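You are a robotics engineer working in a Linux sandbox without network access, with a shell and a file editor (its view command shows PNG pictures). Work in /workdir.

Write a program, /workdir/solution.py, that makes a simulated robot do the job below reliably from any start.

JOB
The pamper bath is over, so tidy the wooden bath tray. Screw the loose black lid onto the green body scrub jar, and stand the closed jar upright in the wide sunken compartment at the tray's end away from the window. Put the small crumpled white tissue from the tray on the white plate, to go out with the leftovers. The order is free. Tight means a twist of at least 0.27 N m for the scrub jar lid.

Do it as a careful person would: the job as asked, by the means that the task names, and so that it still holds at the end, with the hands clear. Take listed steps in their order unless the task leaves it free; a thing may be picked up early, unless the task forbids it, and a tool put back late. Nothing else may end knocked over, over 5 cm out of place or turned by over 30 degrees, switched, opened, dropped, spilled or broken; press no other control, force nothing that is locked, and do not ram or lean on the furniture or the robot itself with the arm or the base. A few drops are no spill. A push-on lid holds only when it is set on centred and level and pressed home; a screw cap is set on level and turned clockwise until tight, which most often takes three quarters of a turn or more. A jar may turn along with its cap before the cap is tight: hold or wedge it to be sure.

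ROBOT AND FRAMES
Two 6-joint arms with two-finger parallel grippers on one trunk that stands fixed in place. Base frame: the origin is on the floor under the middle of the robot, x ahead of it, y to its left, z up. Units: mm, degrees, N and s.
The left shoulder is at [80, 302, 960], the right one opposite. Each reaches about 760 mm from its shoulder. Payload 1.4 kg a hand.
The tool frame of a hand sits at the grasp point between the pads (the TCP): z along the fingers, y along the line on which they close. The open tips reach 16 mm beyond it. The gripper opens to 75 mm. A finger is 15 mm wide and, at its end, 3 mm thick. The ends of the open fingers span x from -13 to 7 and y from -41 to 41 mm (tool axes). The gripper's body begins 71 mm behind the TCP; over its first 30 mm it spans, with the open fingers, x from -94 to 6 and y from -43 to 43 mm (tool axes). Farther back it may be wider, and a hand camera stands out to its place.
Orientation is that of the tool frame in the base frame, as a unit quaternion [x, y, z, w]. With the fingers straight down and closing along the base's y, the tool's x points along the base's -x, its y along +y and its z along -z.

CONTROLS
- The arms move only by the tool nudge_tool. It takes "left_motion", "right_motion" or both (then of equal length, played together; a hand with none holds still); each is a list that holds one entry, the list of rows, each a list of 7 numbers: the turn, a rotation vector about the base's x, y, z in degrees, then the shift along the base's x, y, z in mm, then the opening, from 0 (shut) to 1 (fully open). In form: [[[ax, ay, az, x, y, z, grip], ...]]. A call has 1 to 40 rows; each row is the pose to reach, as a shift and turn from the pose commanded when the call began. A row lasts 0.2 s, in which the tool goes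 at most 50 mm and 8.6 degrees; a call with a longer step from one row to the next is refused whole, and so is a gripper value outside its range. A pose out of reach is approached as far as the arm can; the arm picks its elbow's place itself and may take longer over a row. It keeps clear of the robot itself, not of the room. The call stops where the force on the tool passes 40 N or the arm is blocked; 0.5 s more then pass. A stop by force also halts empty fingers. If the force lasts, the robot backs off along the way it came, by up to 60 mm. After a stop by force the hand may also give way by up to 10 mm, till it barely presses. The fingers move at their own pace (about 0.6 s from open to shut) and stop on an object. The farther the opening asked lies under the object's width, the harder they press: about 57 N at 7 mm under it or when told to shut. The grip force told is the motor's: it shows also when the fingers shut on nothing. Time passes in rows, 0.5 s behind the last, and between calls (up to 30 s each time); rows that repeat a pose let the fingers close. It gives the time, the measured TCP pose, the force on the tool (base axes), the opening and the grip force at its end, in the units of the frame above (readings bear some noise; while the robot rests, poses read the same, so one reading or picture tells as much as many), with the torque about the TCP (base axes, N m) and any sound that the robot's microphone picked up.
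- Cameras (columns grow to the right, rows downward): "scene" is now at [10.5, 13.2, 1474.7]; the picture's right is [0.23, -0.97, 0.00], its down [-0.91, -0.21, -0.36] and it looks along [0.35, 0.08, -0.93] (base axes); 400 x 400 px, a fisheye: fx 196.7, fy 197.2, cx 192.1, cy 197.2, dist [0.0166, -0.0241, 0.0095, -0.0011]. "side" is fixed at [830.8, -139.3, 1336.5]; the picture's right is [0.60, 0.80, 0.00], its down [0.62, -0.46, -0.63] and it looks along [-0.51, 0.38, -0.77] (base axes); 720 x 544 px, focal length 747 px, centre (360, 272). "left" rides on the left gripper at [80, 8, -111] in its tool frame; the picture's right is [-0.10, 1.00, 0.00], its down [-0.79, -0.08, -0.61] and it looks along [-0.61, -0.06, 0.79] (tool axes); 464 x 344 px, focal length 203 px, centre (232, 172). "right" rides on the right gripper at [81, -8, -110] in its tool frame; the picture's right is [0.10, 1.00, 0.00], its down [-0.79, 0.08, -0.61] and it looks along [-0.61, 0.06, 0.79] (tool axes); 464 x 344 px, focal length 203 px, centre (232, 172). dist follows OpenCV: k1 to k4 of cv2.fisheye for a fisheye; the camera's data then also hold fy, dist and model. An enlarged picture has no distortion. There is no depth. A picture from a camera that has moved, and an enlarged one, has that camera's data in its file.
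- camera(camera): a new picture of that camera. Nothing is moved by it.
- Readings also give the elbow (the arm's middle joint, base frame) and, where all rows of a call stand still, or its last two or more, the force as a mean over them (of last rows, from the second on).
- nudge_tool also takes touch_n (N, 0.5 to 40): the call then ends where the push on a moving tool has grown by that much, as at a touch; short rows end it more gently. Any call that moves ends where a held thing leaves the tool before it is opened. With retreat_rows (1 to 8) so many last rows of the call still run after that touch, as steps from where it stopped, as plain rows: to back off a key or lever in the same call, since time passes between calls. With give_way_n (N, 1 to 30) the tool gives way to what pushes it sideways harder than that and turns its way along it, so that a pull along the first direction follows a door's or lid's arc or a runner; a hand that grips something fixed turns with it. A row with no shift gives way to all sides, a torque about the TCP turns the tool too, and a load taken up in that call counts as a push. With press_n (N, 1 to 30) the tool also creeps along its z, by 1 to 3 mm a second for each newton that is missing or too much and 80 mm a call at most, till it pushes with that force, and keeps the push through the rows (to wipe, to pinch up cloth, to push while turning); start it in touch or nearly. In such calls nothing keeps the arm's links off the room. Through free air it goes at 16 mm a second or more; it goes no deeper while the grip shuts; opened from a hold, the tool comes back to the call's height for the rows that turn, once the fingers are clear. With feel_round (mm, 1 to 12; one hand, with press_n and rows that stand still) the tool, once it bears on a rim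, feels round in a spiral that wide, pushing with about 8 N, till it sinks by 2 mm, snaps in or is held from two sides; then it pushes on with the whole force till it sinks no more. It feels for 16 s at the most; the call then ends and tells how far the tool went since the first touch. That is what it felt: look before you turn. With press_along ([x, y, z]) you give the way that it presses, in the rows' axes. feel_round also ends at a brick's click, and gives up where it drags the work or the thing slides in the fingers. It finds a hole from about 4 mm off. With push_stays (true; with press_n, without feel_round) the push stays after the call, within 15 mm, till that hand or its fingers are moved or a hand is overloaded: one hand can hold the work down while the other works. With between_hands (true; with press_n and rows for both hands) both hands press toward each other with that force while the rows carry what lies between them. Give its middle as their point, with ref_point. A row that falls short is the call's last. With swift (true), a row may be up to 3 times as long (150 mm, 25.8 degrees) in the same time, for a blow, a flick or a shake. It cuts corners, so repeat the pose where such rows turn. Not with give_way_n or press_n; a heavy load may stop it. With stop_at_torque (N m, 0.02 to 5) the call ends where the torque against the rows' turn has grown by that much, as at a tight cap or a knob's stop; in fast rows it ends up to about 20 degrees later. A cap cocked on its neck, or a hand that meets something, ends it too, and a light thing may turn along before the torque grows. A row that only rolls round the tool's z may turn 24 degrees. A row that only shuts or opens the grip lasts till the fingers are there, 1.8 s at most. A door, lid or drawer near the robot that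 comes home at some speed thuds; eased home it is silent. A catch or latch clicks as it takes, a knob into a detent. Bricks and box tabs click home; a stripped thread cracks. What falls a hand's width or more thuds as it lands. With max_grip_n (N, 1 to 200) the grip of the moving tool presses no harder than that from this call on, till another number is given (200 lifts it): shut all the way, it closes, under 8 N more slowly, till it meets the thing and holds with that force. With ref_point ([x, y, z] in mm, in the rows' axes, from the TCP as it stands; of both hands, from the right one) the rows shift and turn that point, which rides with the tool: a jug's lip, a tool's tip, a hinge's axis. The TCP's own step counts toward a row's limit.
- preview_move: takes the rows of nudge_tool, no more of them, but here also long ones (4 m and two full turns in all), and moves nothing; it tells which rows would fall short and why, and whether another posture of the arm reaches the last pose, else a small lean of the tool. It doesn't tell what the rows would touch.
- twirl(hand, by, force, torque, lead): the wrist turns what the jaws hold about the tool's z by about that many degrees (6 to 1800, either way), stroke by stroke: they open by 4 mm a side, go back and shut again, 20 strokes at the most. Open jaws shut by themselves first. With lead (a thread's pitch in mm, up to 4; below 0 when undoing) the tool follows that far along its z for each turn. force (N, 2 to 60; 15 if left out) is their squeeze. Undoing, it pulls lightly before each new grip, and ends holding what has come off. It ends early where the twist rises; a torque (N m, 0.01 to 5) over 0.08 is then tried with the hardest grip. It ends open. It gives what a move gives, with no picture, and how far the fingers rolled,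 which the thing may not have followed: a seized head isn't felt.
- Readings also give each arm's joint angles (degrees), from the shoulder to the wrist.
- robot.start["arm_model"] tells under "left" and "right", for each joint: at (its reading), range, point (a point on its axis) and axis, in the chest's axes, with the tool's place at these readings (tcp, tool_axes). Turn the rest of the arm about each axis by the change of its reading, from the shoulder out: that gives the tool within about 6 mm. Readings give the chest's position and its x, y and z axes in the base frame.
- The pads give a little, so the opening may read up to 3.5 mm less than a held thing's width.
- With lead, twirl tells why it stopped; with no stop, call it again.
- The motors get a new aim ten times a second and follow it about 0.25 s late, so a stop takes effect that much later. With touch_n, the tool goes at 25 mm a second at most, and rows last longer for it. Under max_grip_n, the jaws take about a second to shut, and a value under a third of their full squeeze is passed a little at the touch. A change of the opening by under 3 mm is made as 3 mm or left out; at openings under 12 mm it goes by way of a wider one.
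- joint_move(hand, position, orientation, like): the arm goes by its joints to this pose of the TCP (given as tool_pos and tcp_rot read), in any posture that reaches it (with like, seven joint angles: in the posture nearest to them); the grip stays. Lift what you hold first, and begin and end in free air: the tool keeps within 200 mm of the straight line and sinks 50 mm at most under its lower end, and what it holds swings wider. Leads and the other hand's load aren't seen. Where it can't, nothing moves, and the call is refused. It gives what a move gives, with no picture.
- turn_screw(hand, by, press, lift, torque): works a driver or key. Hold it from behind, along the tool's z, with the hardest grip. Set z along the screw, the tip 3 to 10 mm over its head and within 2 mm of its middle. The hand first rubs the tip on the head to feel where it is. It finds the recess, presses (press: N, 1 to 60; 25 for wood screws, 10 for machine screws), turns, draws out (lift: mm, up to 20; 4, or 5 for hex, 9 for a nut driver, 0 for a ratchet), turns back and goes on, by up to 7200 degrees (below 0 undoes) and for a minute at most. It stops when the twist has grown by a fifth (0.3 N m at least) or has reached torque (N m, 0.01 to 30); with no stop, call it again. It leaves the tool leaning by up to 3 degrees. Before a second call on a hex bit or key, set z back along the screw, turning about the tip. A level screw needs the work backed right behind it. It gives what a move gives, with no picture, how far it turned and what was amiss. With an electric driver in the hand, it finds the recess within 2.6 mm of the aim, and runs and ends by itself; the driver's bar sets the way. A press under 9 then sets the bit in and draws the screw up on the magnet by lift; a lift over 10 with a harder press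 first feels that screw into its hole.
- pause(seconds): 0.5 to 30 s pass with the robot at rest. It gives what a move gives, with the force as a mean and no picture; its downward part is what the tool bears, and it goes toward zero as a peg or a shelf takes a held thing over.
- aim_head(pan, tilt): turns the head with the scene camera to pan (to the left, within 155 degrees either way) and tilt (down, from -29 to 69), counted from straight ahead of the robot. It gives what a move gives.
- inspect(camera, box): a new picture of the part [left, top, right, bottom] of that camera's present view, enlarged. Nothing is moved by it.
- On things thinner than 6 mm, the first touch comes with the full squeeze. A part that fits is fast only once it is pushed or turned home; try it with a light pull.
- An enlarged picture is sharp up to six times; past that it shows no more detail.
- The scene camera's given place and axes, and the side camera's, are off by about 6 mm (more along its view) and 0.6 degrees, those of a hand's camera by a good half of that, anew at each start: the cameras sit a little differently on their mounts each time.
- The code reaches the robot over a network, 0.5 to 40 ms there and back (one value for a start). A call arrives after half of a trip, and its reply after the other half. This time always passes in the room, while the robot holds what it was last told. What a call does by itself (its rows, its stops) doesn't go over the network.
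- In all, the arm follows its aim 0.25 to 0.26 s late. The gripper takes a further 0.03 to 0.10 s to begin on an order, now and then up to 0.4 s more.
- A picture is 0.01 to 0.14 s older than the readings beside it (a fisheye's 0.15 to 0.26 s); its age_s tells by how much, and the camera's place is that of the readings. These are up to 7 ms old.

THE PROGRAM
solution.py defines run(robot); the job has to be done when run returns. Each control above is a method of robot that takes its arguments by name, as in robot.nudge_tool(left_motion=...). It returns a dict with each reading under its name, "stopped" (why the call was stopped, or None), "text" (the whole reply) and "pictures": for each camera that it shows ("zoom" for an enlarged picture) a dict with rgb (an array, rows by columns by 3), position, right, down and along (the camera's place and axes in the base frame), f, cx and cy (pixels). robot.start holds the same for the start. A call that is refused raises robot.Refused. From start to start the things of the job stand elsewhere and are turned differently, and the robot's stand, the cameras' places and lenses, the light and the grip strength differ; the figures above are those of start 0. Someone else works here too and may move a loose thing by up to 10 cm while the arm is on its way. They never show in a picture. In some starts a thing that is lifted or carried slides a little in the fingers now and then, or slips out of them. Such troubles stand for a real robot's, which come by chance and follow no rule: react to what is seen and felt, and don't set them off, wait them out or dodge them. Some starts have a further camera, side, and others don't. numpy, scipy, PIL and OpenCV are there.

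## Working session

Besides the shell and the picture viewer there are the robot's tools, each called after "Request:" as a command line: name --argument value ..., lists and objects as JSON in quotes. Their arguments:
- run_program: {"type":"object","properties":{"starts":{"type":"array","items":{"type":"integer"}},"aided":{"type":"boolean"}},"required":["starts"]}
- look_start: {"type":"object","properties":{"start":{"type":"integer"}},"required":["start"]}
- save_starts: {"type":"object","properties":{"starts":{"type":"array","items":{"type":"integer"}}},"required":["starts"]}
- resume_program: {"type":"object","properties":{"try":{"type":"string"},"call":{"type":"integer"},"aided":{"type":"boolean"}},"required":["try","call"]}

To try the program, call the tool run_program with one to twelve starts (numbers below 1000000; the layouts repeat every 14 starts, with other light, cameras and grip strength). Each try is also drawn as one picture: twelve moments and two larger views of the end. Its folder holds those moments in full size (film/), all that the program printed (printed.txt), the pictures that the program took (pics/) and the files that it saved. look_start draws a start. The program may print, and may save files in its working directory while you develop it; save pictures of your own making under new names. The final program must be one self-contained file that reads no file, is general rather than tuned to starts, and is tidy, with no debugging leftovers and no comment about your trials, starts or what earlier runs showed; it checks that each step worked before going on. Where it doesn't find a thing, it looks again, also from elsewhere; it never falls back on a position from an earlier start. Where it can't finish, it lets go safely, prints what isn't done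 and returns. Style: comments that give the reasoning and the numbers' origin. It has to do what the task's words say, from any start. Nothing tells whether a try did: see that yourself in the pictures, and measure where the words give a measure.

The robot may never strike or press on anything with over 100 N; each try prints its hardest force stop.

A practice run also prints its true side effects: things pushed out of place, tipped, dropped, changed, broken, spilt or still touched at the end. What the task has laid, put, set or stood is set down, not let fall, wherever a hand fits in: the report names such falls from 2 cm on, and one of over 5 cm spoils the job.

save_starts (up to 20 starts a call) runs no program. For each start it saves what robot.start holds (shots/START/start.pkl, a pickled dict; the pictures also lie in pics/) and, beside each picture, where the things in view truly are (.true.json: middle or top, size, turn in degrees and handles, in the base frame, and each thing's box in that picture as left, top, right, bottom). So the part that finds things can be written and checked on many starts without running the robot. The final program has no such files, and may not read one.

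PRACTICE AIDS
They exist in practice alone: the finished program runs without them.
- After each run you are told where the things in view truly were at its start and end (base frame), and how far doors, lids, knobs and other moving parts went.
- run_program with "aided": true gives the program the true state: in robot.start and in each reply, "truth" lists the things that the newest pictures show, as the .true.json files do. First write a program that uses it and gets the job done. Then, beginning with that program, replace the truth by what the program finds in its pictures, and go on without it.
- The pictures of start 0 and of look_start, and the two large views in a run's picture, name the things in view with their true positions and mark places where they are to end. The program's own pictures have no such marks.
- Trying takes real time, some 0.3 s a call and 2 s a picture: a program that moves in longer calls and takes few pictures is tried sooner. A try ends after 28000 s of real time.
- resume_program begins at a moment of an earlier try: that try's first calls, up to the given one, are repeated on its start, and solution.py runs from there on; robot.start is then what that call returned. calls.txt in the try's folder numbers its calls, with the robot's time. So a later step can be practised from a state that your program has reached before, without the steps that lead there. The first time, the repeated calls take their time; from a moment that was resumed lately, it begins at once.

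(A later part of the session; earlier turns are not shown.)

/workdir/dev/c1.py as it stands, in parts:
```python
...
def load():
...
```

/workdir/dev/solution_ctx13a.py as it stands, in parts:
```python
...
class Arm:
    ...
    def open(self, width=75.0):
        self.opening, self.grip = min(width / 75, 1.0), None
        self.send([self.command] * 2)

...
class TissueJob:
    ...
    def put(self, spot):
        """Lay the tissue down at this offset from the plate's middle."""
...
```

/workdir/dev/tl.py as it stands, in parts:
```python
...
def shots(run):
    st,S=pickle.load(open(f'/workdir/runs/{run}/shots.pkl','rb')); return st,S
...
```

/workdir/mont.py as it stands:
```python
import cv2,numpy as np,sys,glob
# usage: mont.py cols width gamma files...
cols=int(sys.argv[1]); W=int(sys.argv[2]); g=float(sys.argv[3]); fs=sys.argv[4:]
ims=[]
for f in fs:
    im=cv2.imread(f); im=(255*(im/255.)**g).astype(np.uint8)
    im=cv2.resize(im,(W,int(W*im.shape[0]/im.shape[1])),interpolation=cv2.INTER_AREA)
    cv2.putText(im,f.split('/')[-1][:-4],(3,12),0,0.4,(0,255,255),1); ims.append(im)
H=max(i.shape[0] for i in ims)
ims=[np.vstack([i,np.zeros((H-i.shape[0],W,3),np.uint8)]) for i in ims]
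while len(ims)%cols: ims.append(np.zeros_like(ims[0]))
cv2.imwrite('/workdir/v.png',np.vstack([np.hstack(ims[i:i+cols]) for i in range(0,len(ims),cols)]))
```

```bash
cd /workdir; ./build; awk 'length>120' solution.py; grep -n "def lift_jar" -A13 solution.py; cp solution.py dev/solution_ctx13b.py; rm -rf dev/src_ctx13b; cp -r src dev/src_ctx13b
```

```text
1719 solution.py
1448:    def lift_jar(self):
1449-        """Lift the jar no higher than its way to the compartment needs, and see that it has come along."""
1450-        left, (bottom, axis), lid, tray = self.left, self.hanging(), self.bench.lid, self.bench.tray
1451-        way = np.linspace(bottom, self.slot, 8)[1:]
1452-        free = self.capped or (lid is not None and distance(way, [(lid, LID_RADIUS, FLOOR, OVER_LID)]) > JAR_RADIUS + 3)
1453-        self.with_jar, left.load, self.carry_height = True, JAR_WEIGHT, OVER_BARS if free else OVER_LID
1454-        rise = self.carry_height - bottom[2] + JAR_RADIUS * np.hypot(*axis[:2])
1455-        # Scraping up a rail, it would jolt the tray and upset the fruit in the glass; the hand drifts by up to 5 mm.
1456-        inward = -np.clip(tray.local(bottom)[0] / 7, -9, 9) * tray.axes[0]
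1457-        left.go(left.position + rise * UP + inward, speed=5)
1458-        self.see_held_jar()
1459-
1460-    def swing_jar(self, heading, tilt):
1461-        """Bring the hanging jar above the compartment, turned and tilted."""
```

Request:
run_program --starts '[7035,7036,7037,7038,7039,7040,7041]' --aided false

```text
start 7035: the program ran to its end; ended at 261 s after 145 calls; force stops 0; side effects: none; picture: runs/101_start7035/film.png
truly, at the start (base frame, mm): body scrub jar middle [402.0, 207.0, 629.0], turned -143.0 degrees; bath tray's end compartment top [368.0, 99.0, 570.0], turned -45.0 degrees; crumpled tissue middle [594.0, 436.0, 604.0], turned -15.0 degrees; snack plate middle [573.0, 273.0, 598.0], turned -45.0 degrees; scrub jar lid middle [481.0, 142.0, 595.0], turned -45.0 degrees; orange slice middle [651.0, 405.0, 733.0], turned -51.0 degrees; wine glass middle [662.0, 416.0, 697.0], turned -45.0 degrees; lime slice middle [662.0, 417.0, 721.0], turned -50.0 degrees; crumpled wrapper middle [560.0, 399.0, 599.0], turned -35.0 degrees; orange slice middle [672.0, 426.0, 722.0], turned -44.0 degrees; chocolate bar middle [621.0, 306.0, 604.0], turned -56.0 degrees; cheese slice middle [606.0, 235.0, 606.0], turned -33.0 degrees; cheese slice middle [605.0, 236.0, 602.0], turned -38.0 degrees; bath tray middle [590.0, 321.0, 580.0], turned -45.0 degrees
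truly, at the end (base frame, mm): body scrub jar middle [373.0, 94.0, 611.0], turned 126.0 degrees; bath tray's end compartment top [368.0, 99.0, 570.0], turned -45.0 degrees; crumpled tissue middle [552.0, 285.0, 609.0], turned -21.0 degrees; snack plate middle [573.0, 273.0, 598.0], turned -45.0 degrees; crumpled wrapper middle [560.0, 399.0, 599.0], turned -35.0 degrees; orange slice middle [651.0, 405.0, 733.0], turned -51.0 degrees; wine glass middle [662.0, 416.0, 697.0], turned -45.0 degrees; lime slice middle [662.0, 417.0, 721.0], turned -50.0 degrees; orange slice middle [672.0, 426.0, 722.0], turned -44.0 degrees; scrub jar lid middle [373.0, 94.0, 648.0], turned -41.0 degrees
truly, parts that move: wire book rest turns from 0 (shut) to 35 (open) degrees: -0 at the start, -0 to -0 on the way, -0 at the end
The lid is tight: the turning hand reads 0.61 N m, the holding hand 0.37.
Done: closing the scrub jar and standing it in the end compartment.
Done: putting the tissue on the plate.

start 7036: the program ran to its end; ended at 270 s after 147 calls; force stops 0; side effects: crumpled tissue was let fall 3 cm into its place; picture: runs/101_start7036/film.png
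truly, at the start (base frame, mm): body scrub jar middle [456.0, 178.0, 629.0], turned 50.0 degrees; bath tray's end compartment top [403.0, 64.0, 570.0], turned -45.0 degrees; crumpled tissue middle [629.0, 400.0, 604.0], turned -15.0 degrees; snack plate middle [608.0, 238.0, 598.0], turned -45.0 degrees; scrub jar lid middle [516.0, 106.0, 595.0], turned -45.0 degrees; crumpled wrapper middle [595.0, 364.0, 599.0], turned -35.0 degrees; orange slice middle [686.0, 369.0, 733.0], turned -51.0 degrees; wine glass middle [697.0, 381.0, 697.0], turned -45.0 degrees; lime slice middle [698.0, 381.0, 721.0], turned -50.0 degrees; cheese slice middle [642.0, 200.0, 606.0], turned -33.0 degrees; chocolate bar middle [656.0, 271.0, 604.0], turned -56.0 degrees; cheese slice middle [640.0, 201.0, 602.0], turned -38.0 degrees; bath tray middle [625.0, 286.0, 580.0], turned -45.0 degrees; orange slice middle [708.0, 390.0, 722.0], turned -44.0 degrees
truly, at the end (base frame, mm): body scrub jar middle [399.0, 67.0, 611.0], turned -39.0 degrees; bath tray's end compartment top [403.0, 64.0, 570.0], turned -45.0 degrees; crumpled tissue middle [583.0, 229.0, 604.0], turned -10.0 degrees; snack plate middle [608.0, 238.0, 598.0], turned -45.0 degrees; scrub jar lid middle [399.0, 67.0, 647.0], turned -46.0 degrees
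truly, parts that move: wire book rest turns from 0 (shut) to 35 (open) degrees: -0 at the start, -0 to -0 on the way, -0 at the end
The lid is tight: the turning hand reads 0.66 N m, the holding hand 0.50.
Done: closing the scrub jar and standing it in the end compartment.
Trouble: stopped in row 11 (left hand): the held thing left the tool; the commanded pose is now the measured one.
Done: putting the tissue on the plate.

start 7037: the program ran to its end; ended at 273 s after 153 calls; force stops 0; side effects: none; picture: runs/101_start7037/film.png
truly, at the start (base frame, mm): body scrub jar middle [399.0, 199.0, 629.0], turned 70.0 degrees; bath tray's end compartment top [368.0, 99.0, 570.0], turned -45.0 degrees; crumpled tissue middle [594.0, 436.0, 604.0], turned -15.0 degrees; snack plate middle [573.0, 273.0, 598.0], turned -45.0 degrees; orange slice middle [651.0, 404.0, 733.0], turned -52.0 degrees; crumpled wrapper middle [560.0, 399.0, 599.0], turned -35.0 degrees; wine glass middle [662.0, 416.0, 697.0], turned -45.0 degrees; lime slice middle [662.0, 416.0, 721.0], turned -50.0 degrees; scrub jar lid middle [481.0, 141.0, 595.0], turned -45.0 degrees; orange slice middle [672.0, 426.0, 722.0], turned -44.0 degrees; chocolate bar middle [621.0, 306.0, 604.0], turned -56.0 degrees; bath tray middle [590.0, 321.0, 580.0], turned -45.0 degrees; cheese slice middle [606.0, 235.0, 606.0], turned -33.0 degrees; cheese slice middle [605.0, 236.0, 602.0], turned -38.0 degrees
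truly, at the end (base frame, mm): body scrub jar middle [369.0, 100.0, 611.0], turned -22.0 degrees; bath tray's end compartment top [368.0, 99.0, 570.0], turned -45.0 degrees; crumpled tissue middle [553.0, 286.0, 609.0], turned 3.0 degrees; snack plate middle [573.0, 273.0, 598.0], turned -45.0 degrees; crumpled wrapper middle [560.0, 399.0, 599.0], turned -35.0 degrees; orange slice middle [651.0, 404.0, 733.0], turned -52.0 degrees; wine glass middle [662.0, 416.0, 697.0], turned -45.0 degrees; lime slice middle [662.0, 416.0, 721.0], turned -50.0 degrees; orange slice middle [672.0, 426.0, 722.0], turned -44.0 degrees; scrub jar lid middle [369.0, 100.0, 647.0], turned -44.0 degrees
truly, parts that move: wire book rest turns from 0 (shut) to 35 (open) degrees: -0 at the start, -0 to -0 on the way, -0 at the end
The lid is tight: the turning hand reads 0.74 N m, the holding hand 0.53.
Done: closing the scrub jar and standing it in the end compartment.
Done: putting the tissue on the plate.

start 7038: the program ran to its end; ended at 296 s after 162 calls; force stops 0; side effects: none; picture: runs/101_start7038/film.png
truly, at the start (base frame, mm): body scrub jar middle [468.0, 123.0, 629.0], turned -49.0 degrees; bath tray's end compartment top [438.0, 28.0, 570.0], turned -45.0 degrees; crumpled tissue middle [665.0, 365.0, 604.0], turned -15.0 degrees; snack plate middle [643.0, 202.0, 598.0], turned -45.0 degrees; scrub jar lid middle [552.0, 71.0, 595.0], turned -45.0 degrees; crumpled wrapper middle [631.0, 328.0, 599.0], turned -35.0 degrees; orange slice middle [722.0, 334.0, 733.0], turned -52.0 degrees; wine glass middle [733.0, 345.0, 697.0], turned -45.0 degrees; lime slice middle [733.0, 346.0, 721.0], turned -50.0 degrees; chocolate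 bar middle [691.0, 235.0, 604.0], turned -56.0 degrees; bath tray middle [660.0, 250.0, 580.0], turned -45.0 degrees; cheese slice middle [677.0, 165.0, 606.0], turned -33.0 degrees; orange slice middle [743.0, 355.0, 722.0], turned -44.0 degrees; cheese slice middle [675.0, 165.0, 602.0], turned -38.0 degrees
truly, at the end (base frame, mm): body scrub jar middle [430.0, 39.0, 611.0], turned -124.0 degrees; bath tray's end compartment top [438.0, 28.0, 570.0], turned -45.0 degrees; crumpled tissue middle [627.0, 211.0, 609.0], turned -9.0 degrees; snack plate middle [643.0, 202.0, 598.0], turned -45.0 degrees; scrub jar lid middle [430.0, 39.0, 647.0], turned -46.0 degrees
truly, parts that move: wire book rest turns from 0 (shut) to 35 (open) degrees: -0 at the start, -0 to -0 on the way, -0 at the end
The lid is tight: the turning hand reads 0.64 N m, the holding hand 0.38.
Done: closing the scrub jar and standing it in the end compartment.
Done: putting the tissue on the plate.

start 7039: the program ran to its end; ended at 263 s after 142 calls; force stops 0; side effects: none; picture: runs/101_start7039/film.png
truly, at the start (base frame, mm): body scrub jar middle [417.0, 174.0, 629.0], turned 61.0 degrees; bath tray's end compartment top [403.0, 64.0, 570.0], turned -45.0 degrees; crumpled tissue middle [629.0, 400.0, 604.0], turned -15.0 degrees; snack plate middle [608.0, 238.0, 598.0], turned -45.0 degrees; crumpled wrapper middle [595.0, 364.0, 599.0], turned -35.0 degrees; orange slice middle [686.0, 369.0, 733.0], turned -52.0 degrees; wine glass middle [697.0, 381.0, 697.0], turned -45.0 degrees; lime slice middle [698.0, 381.0, 721.0], turned -50.0 degrees; orange slice middle [708.0, 390.0, 722.0], turned -44.0 degrees; scrub jar lid middle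 [516.0, 106.0, 595.0], turned -45.0 degrees; bath tray middle [625.0, 286.0, 580.0], turned -45.0 degrees; chocolate bar middle [656.0, 271.0, 604.0], turned -56.0 degrees; cheese slice middle [642.0, 200.0, 606.0], turned -33.0 degrees; cheese slice middle [640.0, 201.0, 602.0], turned -38.0 degrees
truly, at the end (base frame, mm): body scrub jar middle [405.0, 66.0, 611.0], turned -36.0 degrees; bath tray's end compartment top [403.0, 64.0, 570.0], turned -45.0 degrees; crumpled tissue middle [591.0, 251.0, 609.0], turned -7.0 degrees; snack plate middle [608.0, 238.0, 598.0], turned -45.0 degrees; scrub jar lid middle [405.0, 66.0, 648.0], turned -43.0 degrees
truly, parts that move: wire book rest turns from 0 (shut) to 35 (open) degrees: -0 at the start, -0 to -0 on the way, -0 at the end
The lid is tight: the turning hand reads 0.61 N m, the holding hand 0.42.
Done: closing the scrub jar and standing it in the end compartment.
Done: putting the tissue on the plate.

start 7040: the program ran to its end; ended at 271 s after 149 calls; force stops 0; side effects: none; picture: runs/101_start7040/film.png
truly, at the start (base frame, mm): body scrub jar middle [438.0, 153.0, 629.0], turned -137.0 degrees; bath tray's end compartment top [403.0, 64.0, 570.0], turned -45.0 degrees; crumpled tissue middle [629.0, 400.0, 604.0], turned -15.0 degrees; snack plate middle [608.0, 238.0, 598.0], turned -45.0 degrees; crumpled wrapper middle [595.0, 363.0, 599.0], turned -35.0 degrees; orange slice middle [687.0, 369.0, 733.0], turned -52.0 degrees; scrub jar lid middle [516.0, 106.0, 595.0], turned -45.0 degrees; wine glass middle [697.0, 380.0, 697.0], turned -45.0 degrees; lime slice middle [698.0, 381.0, 721.0], turned -50.0 degrees; orange slice middle [708.0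, 390.0, 722.0], turned -44.0 degrees; bath tray middle [625.0, 286.0, 580.0], turned -45.0 degrees; chocolate bar middle [656.0, 270.0, 604.0], turned -56.0 degrees; cheese slice middle [642.0, 200.0, 606.0], turned -33.0 degrees; cheese slice middle [640.0, 201.0, 602.0], turned -38.0 degrees
truly, at the end (base frame, mm): body scrub jar middle [404.0, 63.0, 611.0], turned 133.0 degrees; bath tray's end compartment top [403.0, 64.0, 570.0], turned -45.0 degrees; crumpled tissue middle [594.0, 237.0, 609.0], turned -3.0 degrees; snack plate middle [608.0, 238.0, 598.0], turned -45.0 degrees; scrub jar lid middle [404.0, 63.0, 647.0], turned -45.0 degrees
truly, parts that move: wire book rest turns from 0 (shut) to 35 (open) degrees: -0 at the start, -0 to -0 on the way, -0 at the end
The lid is tight: the turning hand reads 0.73 N m, the holding hand 0.52.
Done: closing the scrub jar and standing it in the end compartment.
Done: putting the tissue on the plate.

start 7041: the program ran to its end; ended at 259 s after 143 calls; force stops 0; side effects: none; picture: runs/101_start7041/film.png
truly, at the start (base frame, mm): body scrub jar middle [391.0, 205.0, 629.0], turned 22.0 degrees; bath tray's end compartment top [368.0, 99.0, 570.0], turned -45.0 degrees; crumpled tissue middle [594.0, 436.0, 604.0], turned -15.0 degrees; snack plate middle [573.0, 273.0, 598.0], turned -45.0 degrees; orange slice middle [651.0, 405.0, 733.0], turned -51.0 degrees; wine glass middle [662.0, 416.0, 697.0], turned -45.0 degrees; lime slice middle [662.0, 417.0, 721.0], turned -50.0 degrees; crumpled wrapper middle [560.0, 399.0, 599.0], turned -35.0 degrees; orange slice middle [672.0, 426.0, 722.0], turned -44.0 degrees; scrub jar lid middle [481.0, 142.0,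 595.0], turned -45.0 degrees; chocolate bar middle [621.0, 306.0, 604.0], turned -56.0 degrees; bath tray middle [590.0, 321.0, 580.0], turned -45.0 degrees; cheese slice middle [606.0, 235.0, 606.0], turned -33.0 degrees; cheese slice middle [605.0, 236.0, 602.0], turned -38.0 degrees
truly, at the end (base frame, mm): body scrub jar middle [372.0, 101.0, 611.0], turned -75.0 degrees; bath tray's end compartment top [368.0, 99.0, 570.0], turned -45.0 degrees; crumpled tissue middle [555.0, 287.0, 609.0], turned -26.0 degrees; snack plate middle [573.0, 273.0, 598.0], turned -45.0 degrees; crumpled wrapper middle [560.0, 399.0, 599.0], turned -35.0 degrees; orange slice middle [651.0, 405.0, 733.0], turned -51.0 degrees; wine glass middle [662.0, 416.0, 697.0], turned -45.0 degrees; lime slice middle [662.0, 417.0, 721.0], turned -50.0 degrees; orange slice middle [672.0, 426.0, 722.0], turned -44.0 degrees
truly, parts that move: wire book rest turns from 0 (shut) to 35 (open) degrees: -0 at the start, -0 to -0 on the way, -0 at the end
The lid is tight: the turning hand reads 0.61 N m, the holding hand 0.38.
Done: closing the scrub jar and standing it in the end compartment.
Done: putting the tissue on the plate.
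```

```bash
cd /workdir; tail -22 runs/101_start7036/calls.txt | tr '\n' ';'; echo; ls runs/101_start7036/pics/*.png | tail -14; for s in 7035 7036 7037 7040; do python3 - <<E
import glob,json,numpy as np
for j in sorted(glob.glob('runs/101_start$s/pics/*_left.json'))[-4:]:
    c=json.load(open(j)); print('$s',j[-13:-5],c['position'],end=' | ')
print()
E
done
```

```text
126 223.7 s camera;127 223.7 s inspect;128 226.8 s nudge_tool;129 226.8 s camera;130 227.1 s inspect;131 229.6 s nudge_tool;132 232.8 s nudge_tool;133 234.9 s nudge_tool;134 237.4 s nudge_tool;135 240.1 s nudge_tool;136 243.3 s nudge_tool;137 247.0 s nudge_tool;138 250.4 s nudge_tool;139 252.3 s nudge_tool;140 256.3 s nudge_tool;141 257.3 s aim_head;142 257.3 s inspect;143 263.5 s nudge_tool;144 263.6 s camera;145 266.5 s nudge_tool;146 266.5 s camera;147 270.4 s nudge_tool;
runs/101_start7036/pics/128_left.png
runs/101_start7036/pics/129_zoom.png
runs/101_start7036/pics/140_left.png
runs/101_start7036/pics/141_zoom.png
runs/101_start7036/pics/147_zoom.png
runs/101_start7036/pics/149_left.png
runs/101_start7036/pics/151_left.png
runs/101_start7036/pics/154_left.png
runs/101_start7036/pics/155_zoom.png
runs/101_start7036/pics/157_left.png
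runs/101_start7036/pics/158_zoom.png
runs/101_start7036/pics/172_zoom.png
runs/101_start7036/pics/174_left.png
runs/101_start7036/pics/177_left.png
7035 152_left [428.4, 460.2, 834.3] | 7035 155_left [410.1, 429.0, 747.6] | 7035 166_left [431.8, 293.8, 697.5] | 7035 174_left [422.5, 370.2, 863.4] | 
7036 154_left [467.4, 435.0, 837.1] | 7036 157_left [445.2, 402.6, 745.2] | 7036 174_left [419.8, 194.1, 861.4] | 7036 177_left [466.0, 333.3, 859.5] | 
7037 160_left [426.6, 459.1, 836.7] | 7037 163_left [407.2, 451.4, 747.6] | 7037 176_left [430.3, 295.3, 697.6] | 7037 184_left [421.2, 370.7, 859.0] | 
7040 155_left [471.5, 435.4, 842.6] | 7040 159_left [455.3, 425.0, 747.2] | 7040 172_left [476.7, 257.7, 696.8] | 7040 180_left [468.0, 325.1, 864.4] | 
```

```bash
cd /workdir; python3 mont.py 3 460 0.8 runs/101_start7036/pics/{158_zoom,172_zoom,177_left}.png runs/101_start7035/pics/166_left.png runs/101_start7037/pics/176_left.png runs/101_start7040/pics/172_left.png; cd dev; python3 g5.py 090 | cut -c1-220; cat g5.py
```

```text
090_start84 L 0 come [0. 0.] pinch [-1.  6.  0.] yaw 1.0 t 1 w 26.1 26.1 wrap [0. 0.] fruit 0
090_start87 L 3 come [0. 0.] pinch [0. 2. 0.] yaw 1.0 t 0 w 26.9 25.0 wrap [0. 1.] fruit 0
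090_start91 L 7 come [0. 0.] pinch [-1.  5.  0.] yaw 4.0 t 0 w 25.9 25.9 wrap [0. 0.] fruit 0
090_start94 L 10 come [0. 0.] pinch [-1. 10.  0.] yaw 12.0 t 3 w 24.3 22.7 wrap [0. 0.] fruit 0
090_start95 L 11 come [0. 0.] pinch [0. 6. 0.] yaw 2.0 t 0 w 25.9 26.1 wrap [0. 0.] fruit 0
090_start96 L 12 come [0. 0.] pinch [4. 6. 2.] yaw 3.0 t 5 w 24.5 24.3 wrap [0. 0.] fruit 0
090_start97 L 13 come [0. 0.] pinch [-1.  8.  0.] yaw 3.0 t 0 w 25.2 25.2 wrap [0. 0.] fruit 0
from tl import *
for d in sorted(sum((glob.glob(f'/workdir/runs/{r}_start*') for r in sys.argv[1:]),[]),key=lambda d:int(d.split('start')[-1])%14):
    T=pickle.load(open(f'{d}/trace.pkl','rb'))
    def fr(x): return {n[:4]+str(int(L['size'][0])):L['tilt'] for n,L in x['truth'].items() if n[:4] in('lime','oran')}
    A={};B={}
    for x in T[::-1]: A.update(fr(x))
    for x in T: B.update(fr(x))
    def last(i,n):
        for x in T[:i+1][::-1]:
            if n in x['truth']: return x['truth'][n]
    for i,t in enumerate(T):
        if 'take' in t['who'] and 'grasp' in t['who']:
            P=[last(k,'crumpled tissue') for k in (i-3,i-1,i,i+1)]; c=[np.array(p['centre']) for p in P]
            W=[np.array(last(k,'crumpled wrapper')['centre']) for k in (i-3,len(T))]
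            print(d.split('/')[-1],'L',int(d.split('start')[-1])%14,'come',(c[1]-c[0])[:2],'pinch',(c[2]-c[1]),'yaw',P[2]['yaw']-P[0]['yaw'],'t',P[2]['tilt'],'w',t['left_grip_width'],T[i+1]['left_grip_width'],'wrap',(W[1]-W[0])[:2],'fruit',max(abs(A[k]-B[k]) for k in A))
```

View /workdir/v.png

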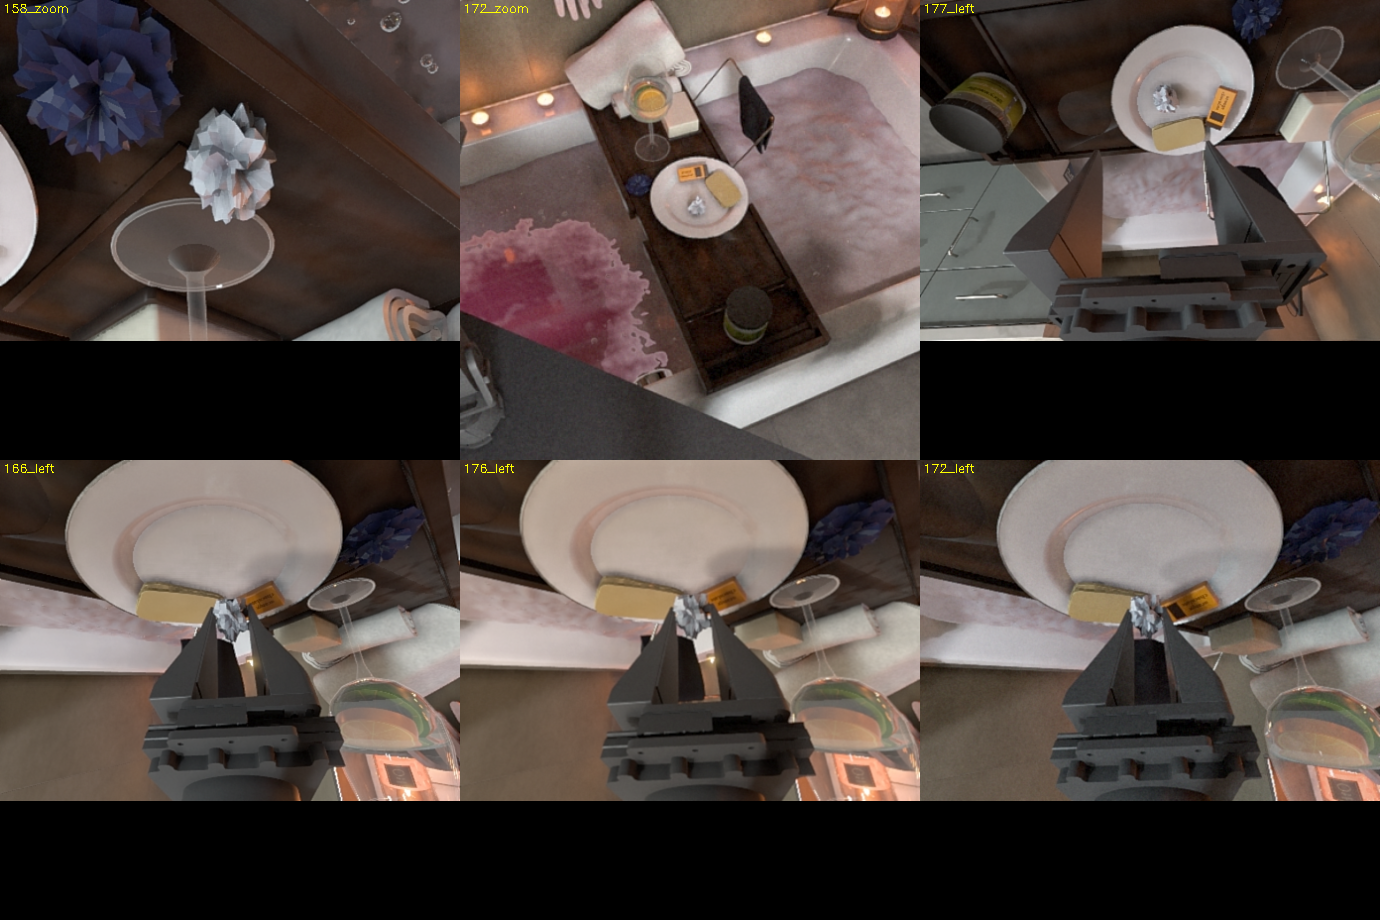

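```bash
cd /workdir; cat > dev/probe2.py <<'E'
import numpy as np
from scipy.spatial.transform import Rotation as R
def run(robot):
    s = robot.start
    rep = robot.inspect(camera="left", box=[172, 110, 292, 200])
    t = [t for t in rep["truth"] + s["truth"] if "tissue" in t["name"]][0]
    print(t, s["left_grip_width"], s["left_grip_force"], s["left_tool_pos"], R.from_quat(s["left_tcp_rot"]).apply([0, 0, 1]).round(2))
E
cp dev/probe2.py solution.py
```

```text
(no output)
```

Request:
resume_program --try "101_start7036" --call 137 --aided true

```text
start 7036: the program ran to its end; ended at 247 s after 1 calls; force stops 0; side effects: crumpled tissue was let fall 3 cm into its place; picture: runs/102_start7036/film.png
truly, at the start (base frame, mm): body scrub jar middle [456.0, 178.0, 629.0], turned 50.0 degrees; bath tray's end compartment top [403.0, 64.0, 570.0], turned -45.0 degrees; crumpled tissue middle [629.0, 400.0, 604.0], turned -15.0 degrees; snack plate middle [608.0, 238.0, 598.0], turned -45.0 degrees; scrub jar lid middle [516.0, 106.0, 595.0], turned -45.0 degrees; crumpled wrapper middle [595.0, 364.0, 599.0], turned -35.0 degrees; orange slice middle [686.0, 369.0, 733.0], turned -51.0 degrees; wine glass middle [697.0, 381.0, 697.0], turned -45.0 degrees; lime slice middle [698.0, 381.0, 721.0], turned -50.0 degrees; cheese slice middle [642.0, 200.0, 606.0], turned -33.0 degrees; chocolate bar middle [656.0, 271.0, 604.0], turned -56.0 degrees; cheese slice middle [640.0, 201.0, 602.0], turned -38.0 degrees; bath tray middle [625.0, 286.0, 580.0], turned -45.0 degrees; orange slice middle [708.0, 390.0, 722.0], turned -44.0 degrees
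truly, at the end (base frame, mm): body scrub jar middle [399.0, 67.0, 611.0], turned -39.0 degrees; bath tray's end compartment top [403.0, 64.0, 570.0], turned -45.0 degrees; crumpled tissue middle [583.0, 229.0, 604.0], turned -10.0 degrees; snack plate middle [608.0, 238.0, 598.0], turned -45.0 degrees; cheese slice middle [642.0, 200.0, 606.0], turned -33.0 degrees; cheese slice middle [640.0, 201.0, 602.0], turned -38.0 degrees; chocolate bar middle [656.0, 271.0, 604.0], turned -56.0 degrees; bath tray middle [625.0, 286.0, 580.0], turned -45.0 degrees; crumpled wrapper middle [595.0, 364.0, 599.0], turned -35.0 degrees; orange slice middle [686.0, 369.0, 733.0], turned -51.0 degrees; lime slice middle [698.0, 381.0, 721.0], turned -50.0 degrees; wine glass middle [697.0, 381.0, 697.0], turned -45.0 degrees; orange slice middle [708.0, 390.0, 722.0], turned -44.0 degrees; wire book rest middle [817.0, 233.0, 667.0], turned to -0.0 degrees (shut 0.0, open 35.0); make-up cloth middle [814.0, 198.0, 647.0], its own corners [[778.0, 156.0, 594.0], [860.0, 237.0, 603.0], [848.0, 235.0, 591.0], [762.0, 158.0, 597.0]], 12% lying open; soap bar middle [787.0, 362.0, 610.0], turned -48.0 degrees
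truly, parts that move: wire book rest turns from 0 (shut) to 35 (open) degrees: -0 at the start, -0 to -0 on the way, -0 at the end
{'name': 'crumpled tissue', 'centre': [583.0, 229.0, 604.0], 'size': [42.0, 30.0, 32.0], 'yaw': -10.0, 'tilt': 113, 'foot_top_z': [583.0, 626.0]} 0.0 13.0 [592.3, 242.3, 653.4] [ 0.56 -0.04 -0.83]
```

Request:
resume_program --try "101_start7036" --call 136 --aided true

```text
start 7036: the program ran to its end; ended at 243 s after 1 calls; force stops 0; side effects: tissue is still touched; picture: runs/103_start7036/film.png
truly, at the start (base frame, mm): body scrub jar middle [456.0, 178.0, 629.0], turned 50.0 degrees; bath tray's end compartment top [403.0, 64.0, 570.0], turned -45.0 degrees; crumpled tissue middle [629.0, 400.0, 604.0], turned -15.0 degrees; snack plate middle [608.0, 238.0, 598.0], turned -45.0 degrees; scrub jar lid middle [516.0, 106.0, 595.0], turned -45.0 degrees; crumpled wrapper middle [595.0, 364.0, 599.0], turned -35.0 degrees; orange slice middle [686.0, 369.0, 733.0], turned -51.0 degrees; wine glass middle [697.0, 381.0, 697.0], turned -45.0 degrees; lime slice middle [698.0, 381.0, 721.0], turned -50.0 degrees; cheese slice middle [642.0, 200.0, 606.0], turned -33.0 degrees; chocolate bar middle [656.0, 271.0, 604.0], turned -56.0 degrees; cheese slice middle [640.0, 201.0, 602.0], turned -38.0 degrees; bath tray middle [625.0, 286.0, 580.0], turned -45.0 degrees; orange slice middle [708.0, 390.0, 722.0], turned -44.0 degrees
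truly, at the end (base frame, mm): body scrub jar middle [399.0, 67.0, 611.0], turned -39.0 degrees; bath tray's end compartment top [403.0, 64.0, 570.0], turned -45.0 degrees; crumpled tissue middle [610.0, 331.0, 643.0], turned -7.0 degrees; snack plate middle [608.0, 238.0, 598.0], turned -45.0 degrees; crumpled wrapper middle [595.0, 364.0, 599.0], turned -35.0 degrees; bath tray middle [625.0, 286.0, 580.0], turned -45.0 degrees; chocolate bar middle [656.0, 271.0, 604.0], turned -56.0 degrees; orange slice middle [686.0, 369.0, 733.0], turned -51.0 degrees; lime slice middle [698.0, 381.0, 721.0], turned -50.0 degrees; wine glass middle [697.0, 381.0, 697.0], turned -45.0 degrees; orange slice middle [708.0, 390.0, 722.0], turned -44.0 degrees; cheese slice middle [642.0, 200.0, 606.0], turned -33.0 degrees; cheese slice middle [640.0, 201.0, 602.0], turned -38.0 degrees; soap bar middle [787.0, 362.0, 610.0], turned -48.0 degrees; soap dish middle [787.0, 362.0, 593.0], turned -48.0 degrees; wire book rest middle [817.0, 233.0, 667.0], turned to -0.0 degrees (shut 0.0, open 35.0)
truly, parts that move: wire book rest turns from 0 (shut) to 35 (open) degrees: -0 at the start, -0 to -0 on the way, -0 at the end
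{'name': 'crumpled tissue', 'centre': [610.0, 331.0, 643.0], 'size': [42.0, 30.0, 32.0], 'yaw': -7.0, 'tilt': 0, 'foot_top_z': [627.0, 659.0]} 24.8 5.1 [600.1, 329.5, 653.0] [ 0.88  0.06 -0.48]
```

```bash
cd /workdir; ./build; ls runs/103_start7036/pics | tail -5; python3 mont.py 2 460 0.8 $(ls runs/103_start7036/pics/*zoom.png | tail -1) $(ls runs/103_start7036/pics/*left.png | tail -1)
```

```text
1719 solution.py
167_zoom.json
167_zoom.pngls: cannot access 'runs/103_start7036/pics/*left.png': No such file or directory
```

View /workdir/v.png

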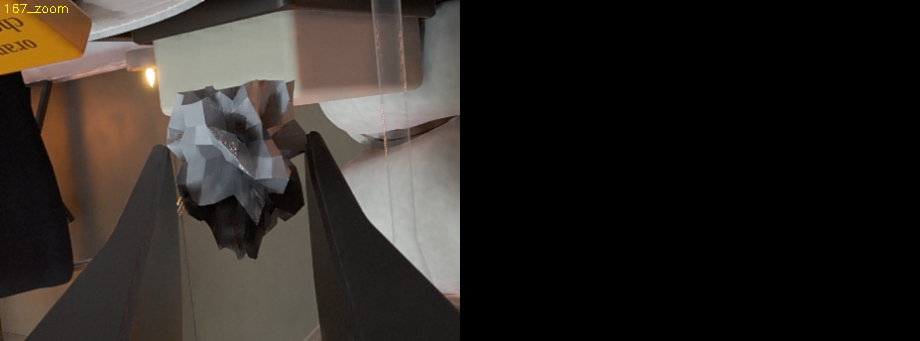

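```bash
cd /workdir/dev; cat > h4.py <<'E'
# the tissue in the fingers: crops of the picture taken in put(), and its true place against the corrected TCP
import sys, glob, pickle, numpy as np, cv2
from scipy.spatial.transform import Rotation as R
np.set_printoptions(precision=1,suppress=True)
W=np.array([45,0,200.]); tiles=[]
for d in sorted(sum((glob.glob(f'/workdir/runs/{r}_start*') for r in sys.argv[1:]),[]),key=lambda d:int(d.split('start')[-1])%14):
    T=pickle.load(open(d+'/trace.pkl','rb')); S=pickle.load(open(d+'/shots.pkl','rb'))[1]
    def pose(t):
        sk,off=t['tool']; r=R.from_quat(t['left_tcp_rot']); o=sk*r
        return np.array(t['left_tool_pos'])+off+o.apply(W)-r.apply(W), o
    def tis(i):
        for x in T[:i+1][::-1]:
            if 'crumpled tissue' in x['truth']: return np.array(x['truth']['crumpled tissue']['centre'])
    for i,t in enumerate(T):
        if 'take' in t['who'] and 'grasp' in t['who']:
            p,o=pose(t); z=o.apply([0,0,1]); h=z*[1,1,0]/np.hypot(*z[:2])
            rel=lambda k: pose(T[k])[1].inv().apply(tis(k)-pose(T[k])[0])[::2]
            e=tis(i)-p
            print(d.split('/')[-1],'L',int(d.split('start')[-1])%14,f'lean {np.degrees(np.arccos(-z[2])):.0f} ahead {e@h:.1f} up {e[2]:.1f} xz',rel(i),rel(i+1),rel(i+2),'w',*[T[k]['left_grip_width'] for k in range(i,i+4)], 'rest', tis(len(T))[2])
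    for s in S:
        if s['where']=='put':
            im=s['picture']['rgb'][122:198,194:270,::-1]; im=cv2.resize(im,None,fx=3,fy=3,interpolation=cv2.INTER_CUBIC)
            im=(255*(im/255)**0.7).astype(np.uint8); cv2.putText(im,d.split('/')[-1],(2,14),0,0.5,(0,255,0),1); tiles.append(im); break
n=7
while len(tiles)%n: tiles.append(np.zeros_like(tiles[0]))
cv2.imwrite('/workdir/v.png',np.vstack([np.hstack(tiles[i:i+n]) for i in range(0,len(tiles),n)]))
E
python3 h4.py 088 090 059
```

```text
088_start70 L 0 lean 60 ahead -2.6 up -3.1 xz [ 4.  -0.7] [ 4.7 -1.4] [ 3.8 -2.5] w 25.8 25.8 25.8 25.8 rest 609.0
090_start84 L 0 lean 60 ahead 0.7 up -2.0 xz [1.4 1.6] [2.  1.8] [0.9 0.1] w 26.1 26.1 26.1 26.1 rest 609.0
059_start14 L 0 lean 60 ahead -1.1 up -2.6 xz [2.8 0.4] [2.7 0.2] [ 2.1 -0.7] w 25.2 24.4 24.4 24.4 rest 609.0
059_start29 L 1 lean 60 ahead 7.1 up -2.3 xz [-1.6  7.3] [-1.3  8.4] [-1.5  7.8] w 25.0 25.0 25.0 24.7 rest 609.0
090_start87 L 3 lean 60 ahead -1.4 up -2.4 xz [2.7 0. ] [2.9 0.6] [3.3 0.1] w 26.9 25.0 25.0 25.0 rest 609.0
059_start18 L 4 lean 61 ahead 6.9 up -2.9 xz [-0.9  7.4] [0.6 8.1] [0.5 7.6] w 23.6 23.8 23.8 23.8 rest 609.0
090_start91 L 7 lean 60 ahead 6.3 up -3.1 xz [-0.4  7. ] [0.1 6.7] [1.5 6.1] w 25.9 25.9 25.9 25.9 rest 609.0
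088_start64 L 8 lean 56 ahead 8.3 up -3.3 xz [-1.9  8.7] [-1.4  9.3] [-1.   8.5] w 25.5 25.5 25.5 25.5 rest 609.0
088_start65 L 9 lean 60 ahead 12.3 up -1.6 xz [-4.8 11.4] [-3.5 12.5] [-3.6 11.1] w 24.5 24.5 24.5 24.5 rest 609.0
059_start23 L 9 lean 60 ahead 7.7 up -2.6 xz [-1.5  8. ] [-0.8  9. ] [-0.8  8.2] w 24.8 24.4 24.4 24.4 rest 609.0
088_start66 L 10 lean 56 ahead -6.4 up -2.0 xz [ 5.4 -4.2] [ 6.1 -4.6] [ 6.6 -4.8] w 24.0 24.0 24.0 24.0 rest 609.0
090_start94 L 10 lean 56 ahead 8.9 up -2.8 xz [-2.7  8.9] [-2.4  9.3] [-1.3  8.9] w 24.3 22.7 22.7 22.7 rest 609.0
059_start38 L 10 lean 60 ahead 20.4 up -2.1 xz [-8.4 18.7] [-7.6 19.5] [-7.3 19.5] w 26.9 25.2 25.2 25.2 rest 609.0
088_start67 L 11 lean 64 ahead 14.2 up -3.0 xz [-3.5 14.1] [-2.3 13.4] [-2.3 13.6] w 25.5 23.8 23.8 23.8 rest 609.0
090_start95 L 11 lean 56 ahead 6.4 up -3.5 xz [-0.8  7.3] [0.7 7.5] [1.2 6.8] w 25.9 26.1 26.1 25.9 rest 609.0
088_start68 L 12 lean 60 ahead 4.9 up -4.0 xz [1.  6.3] [1.3 6.8] [1.4 6.5] w 25.6 25.6 25.6 25.6 rest 609.0
090_start96 L 12 lean 60 ahead 5.8 up -1.8 xz [-1.3  5.9] [-0.3  6.3] [-0.6  6.5] w 24.5 24.3 24.3 24.3 rest 609.0
090_start97 L 13 lean 60 ahead 13.4 up -2.5 xz [-4.5 12.8] [-3.5 12.8] [-3.3 10.9] w 25.2 25.2 25.2 25.2 rest 609.0
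059_start41 L 13 lean 60 ahead 6.4 up -3.9 xz [0.3 7.5] [1.8 8.1] [2.2 6.3] w 26.2 25.2 25.2 25.2 rest 609.0
```

View /workdir/v.png

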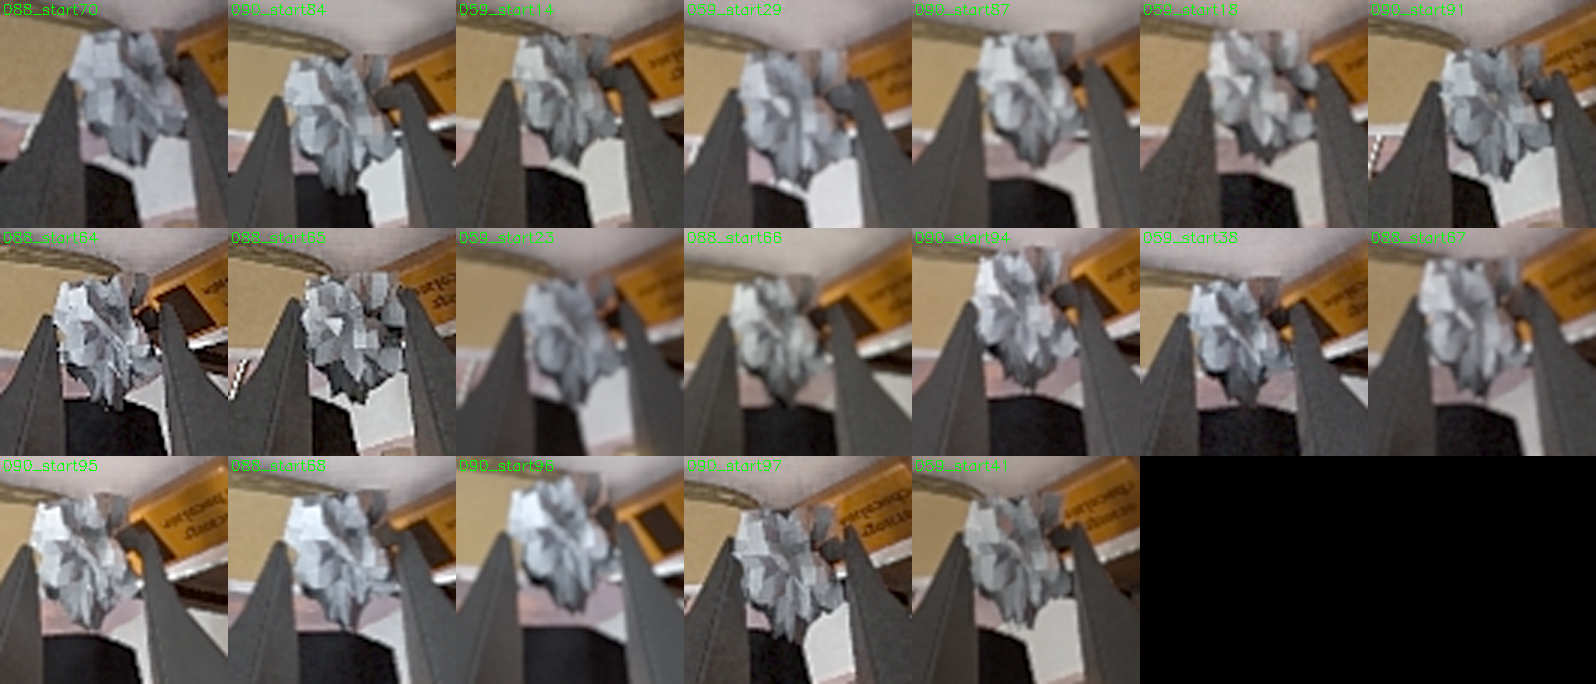

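```bash
cd /workdir; cmp solution.py dev/solution_ctx13b.py && echo same
```

```text
same
```

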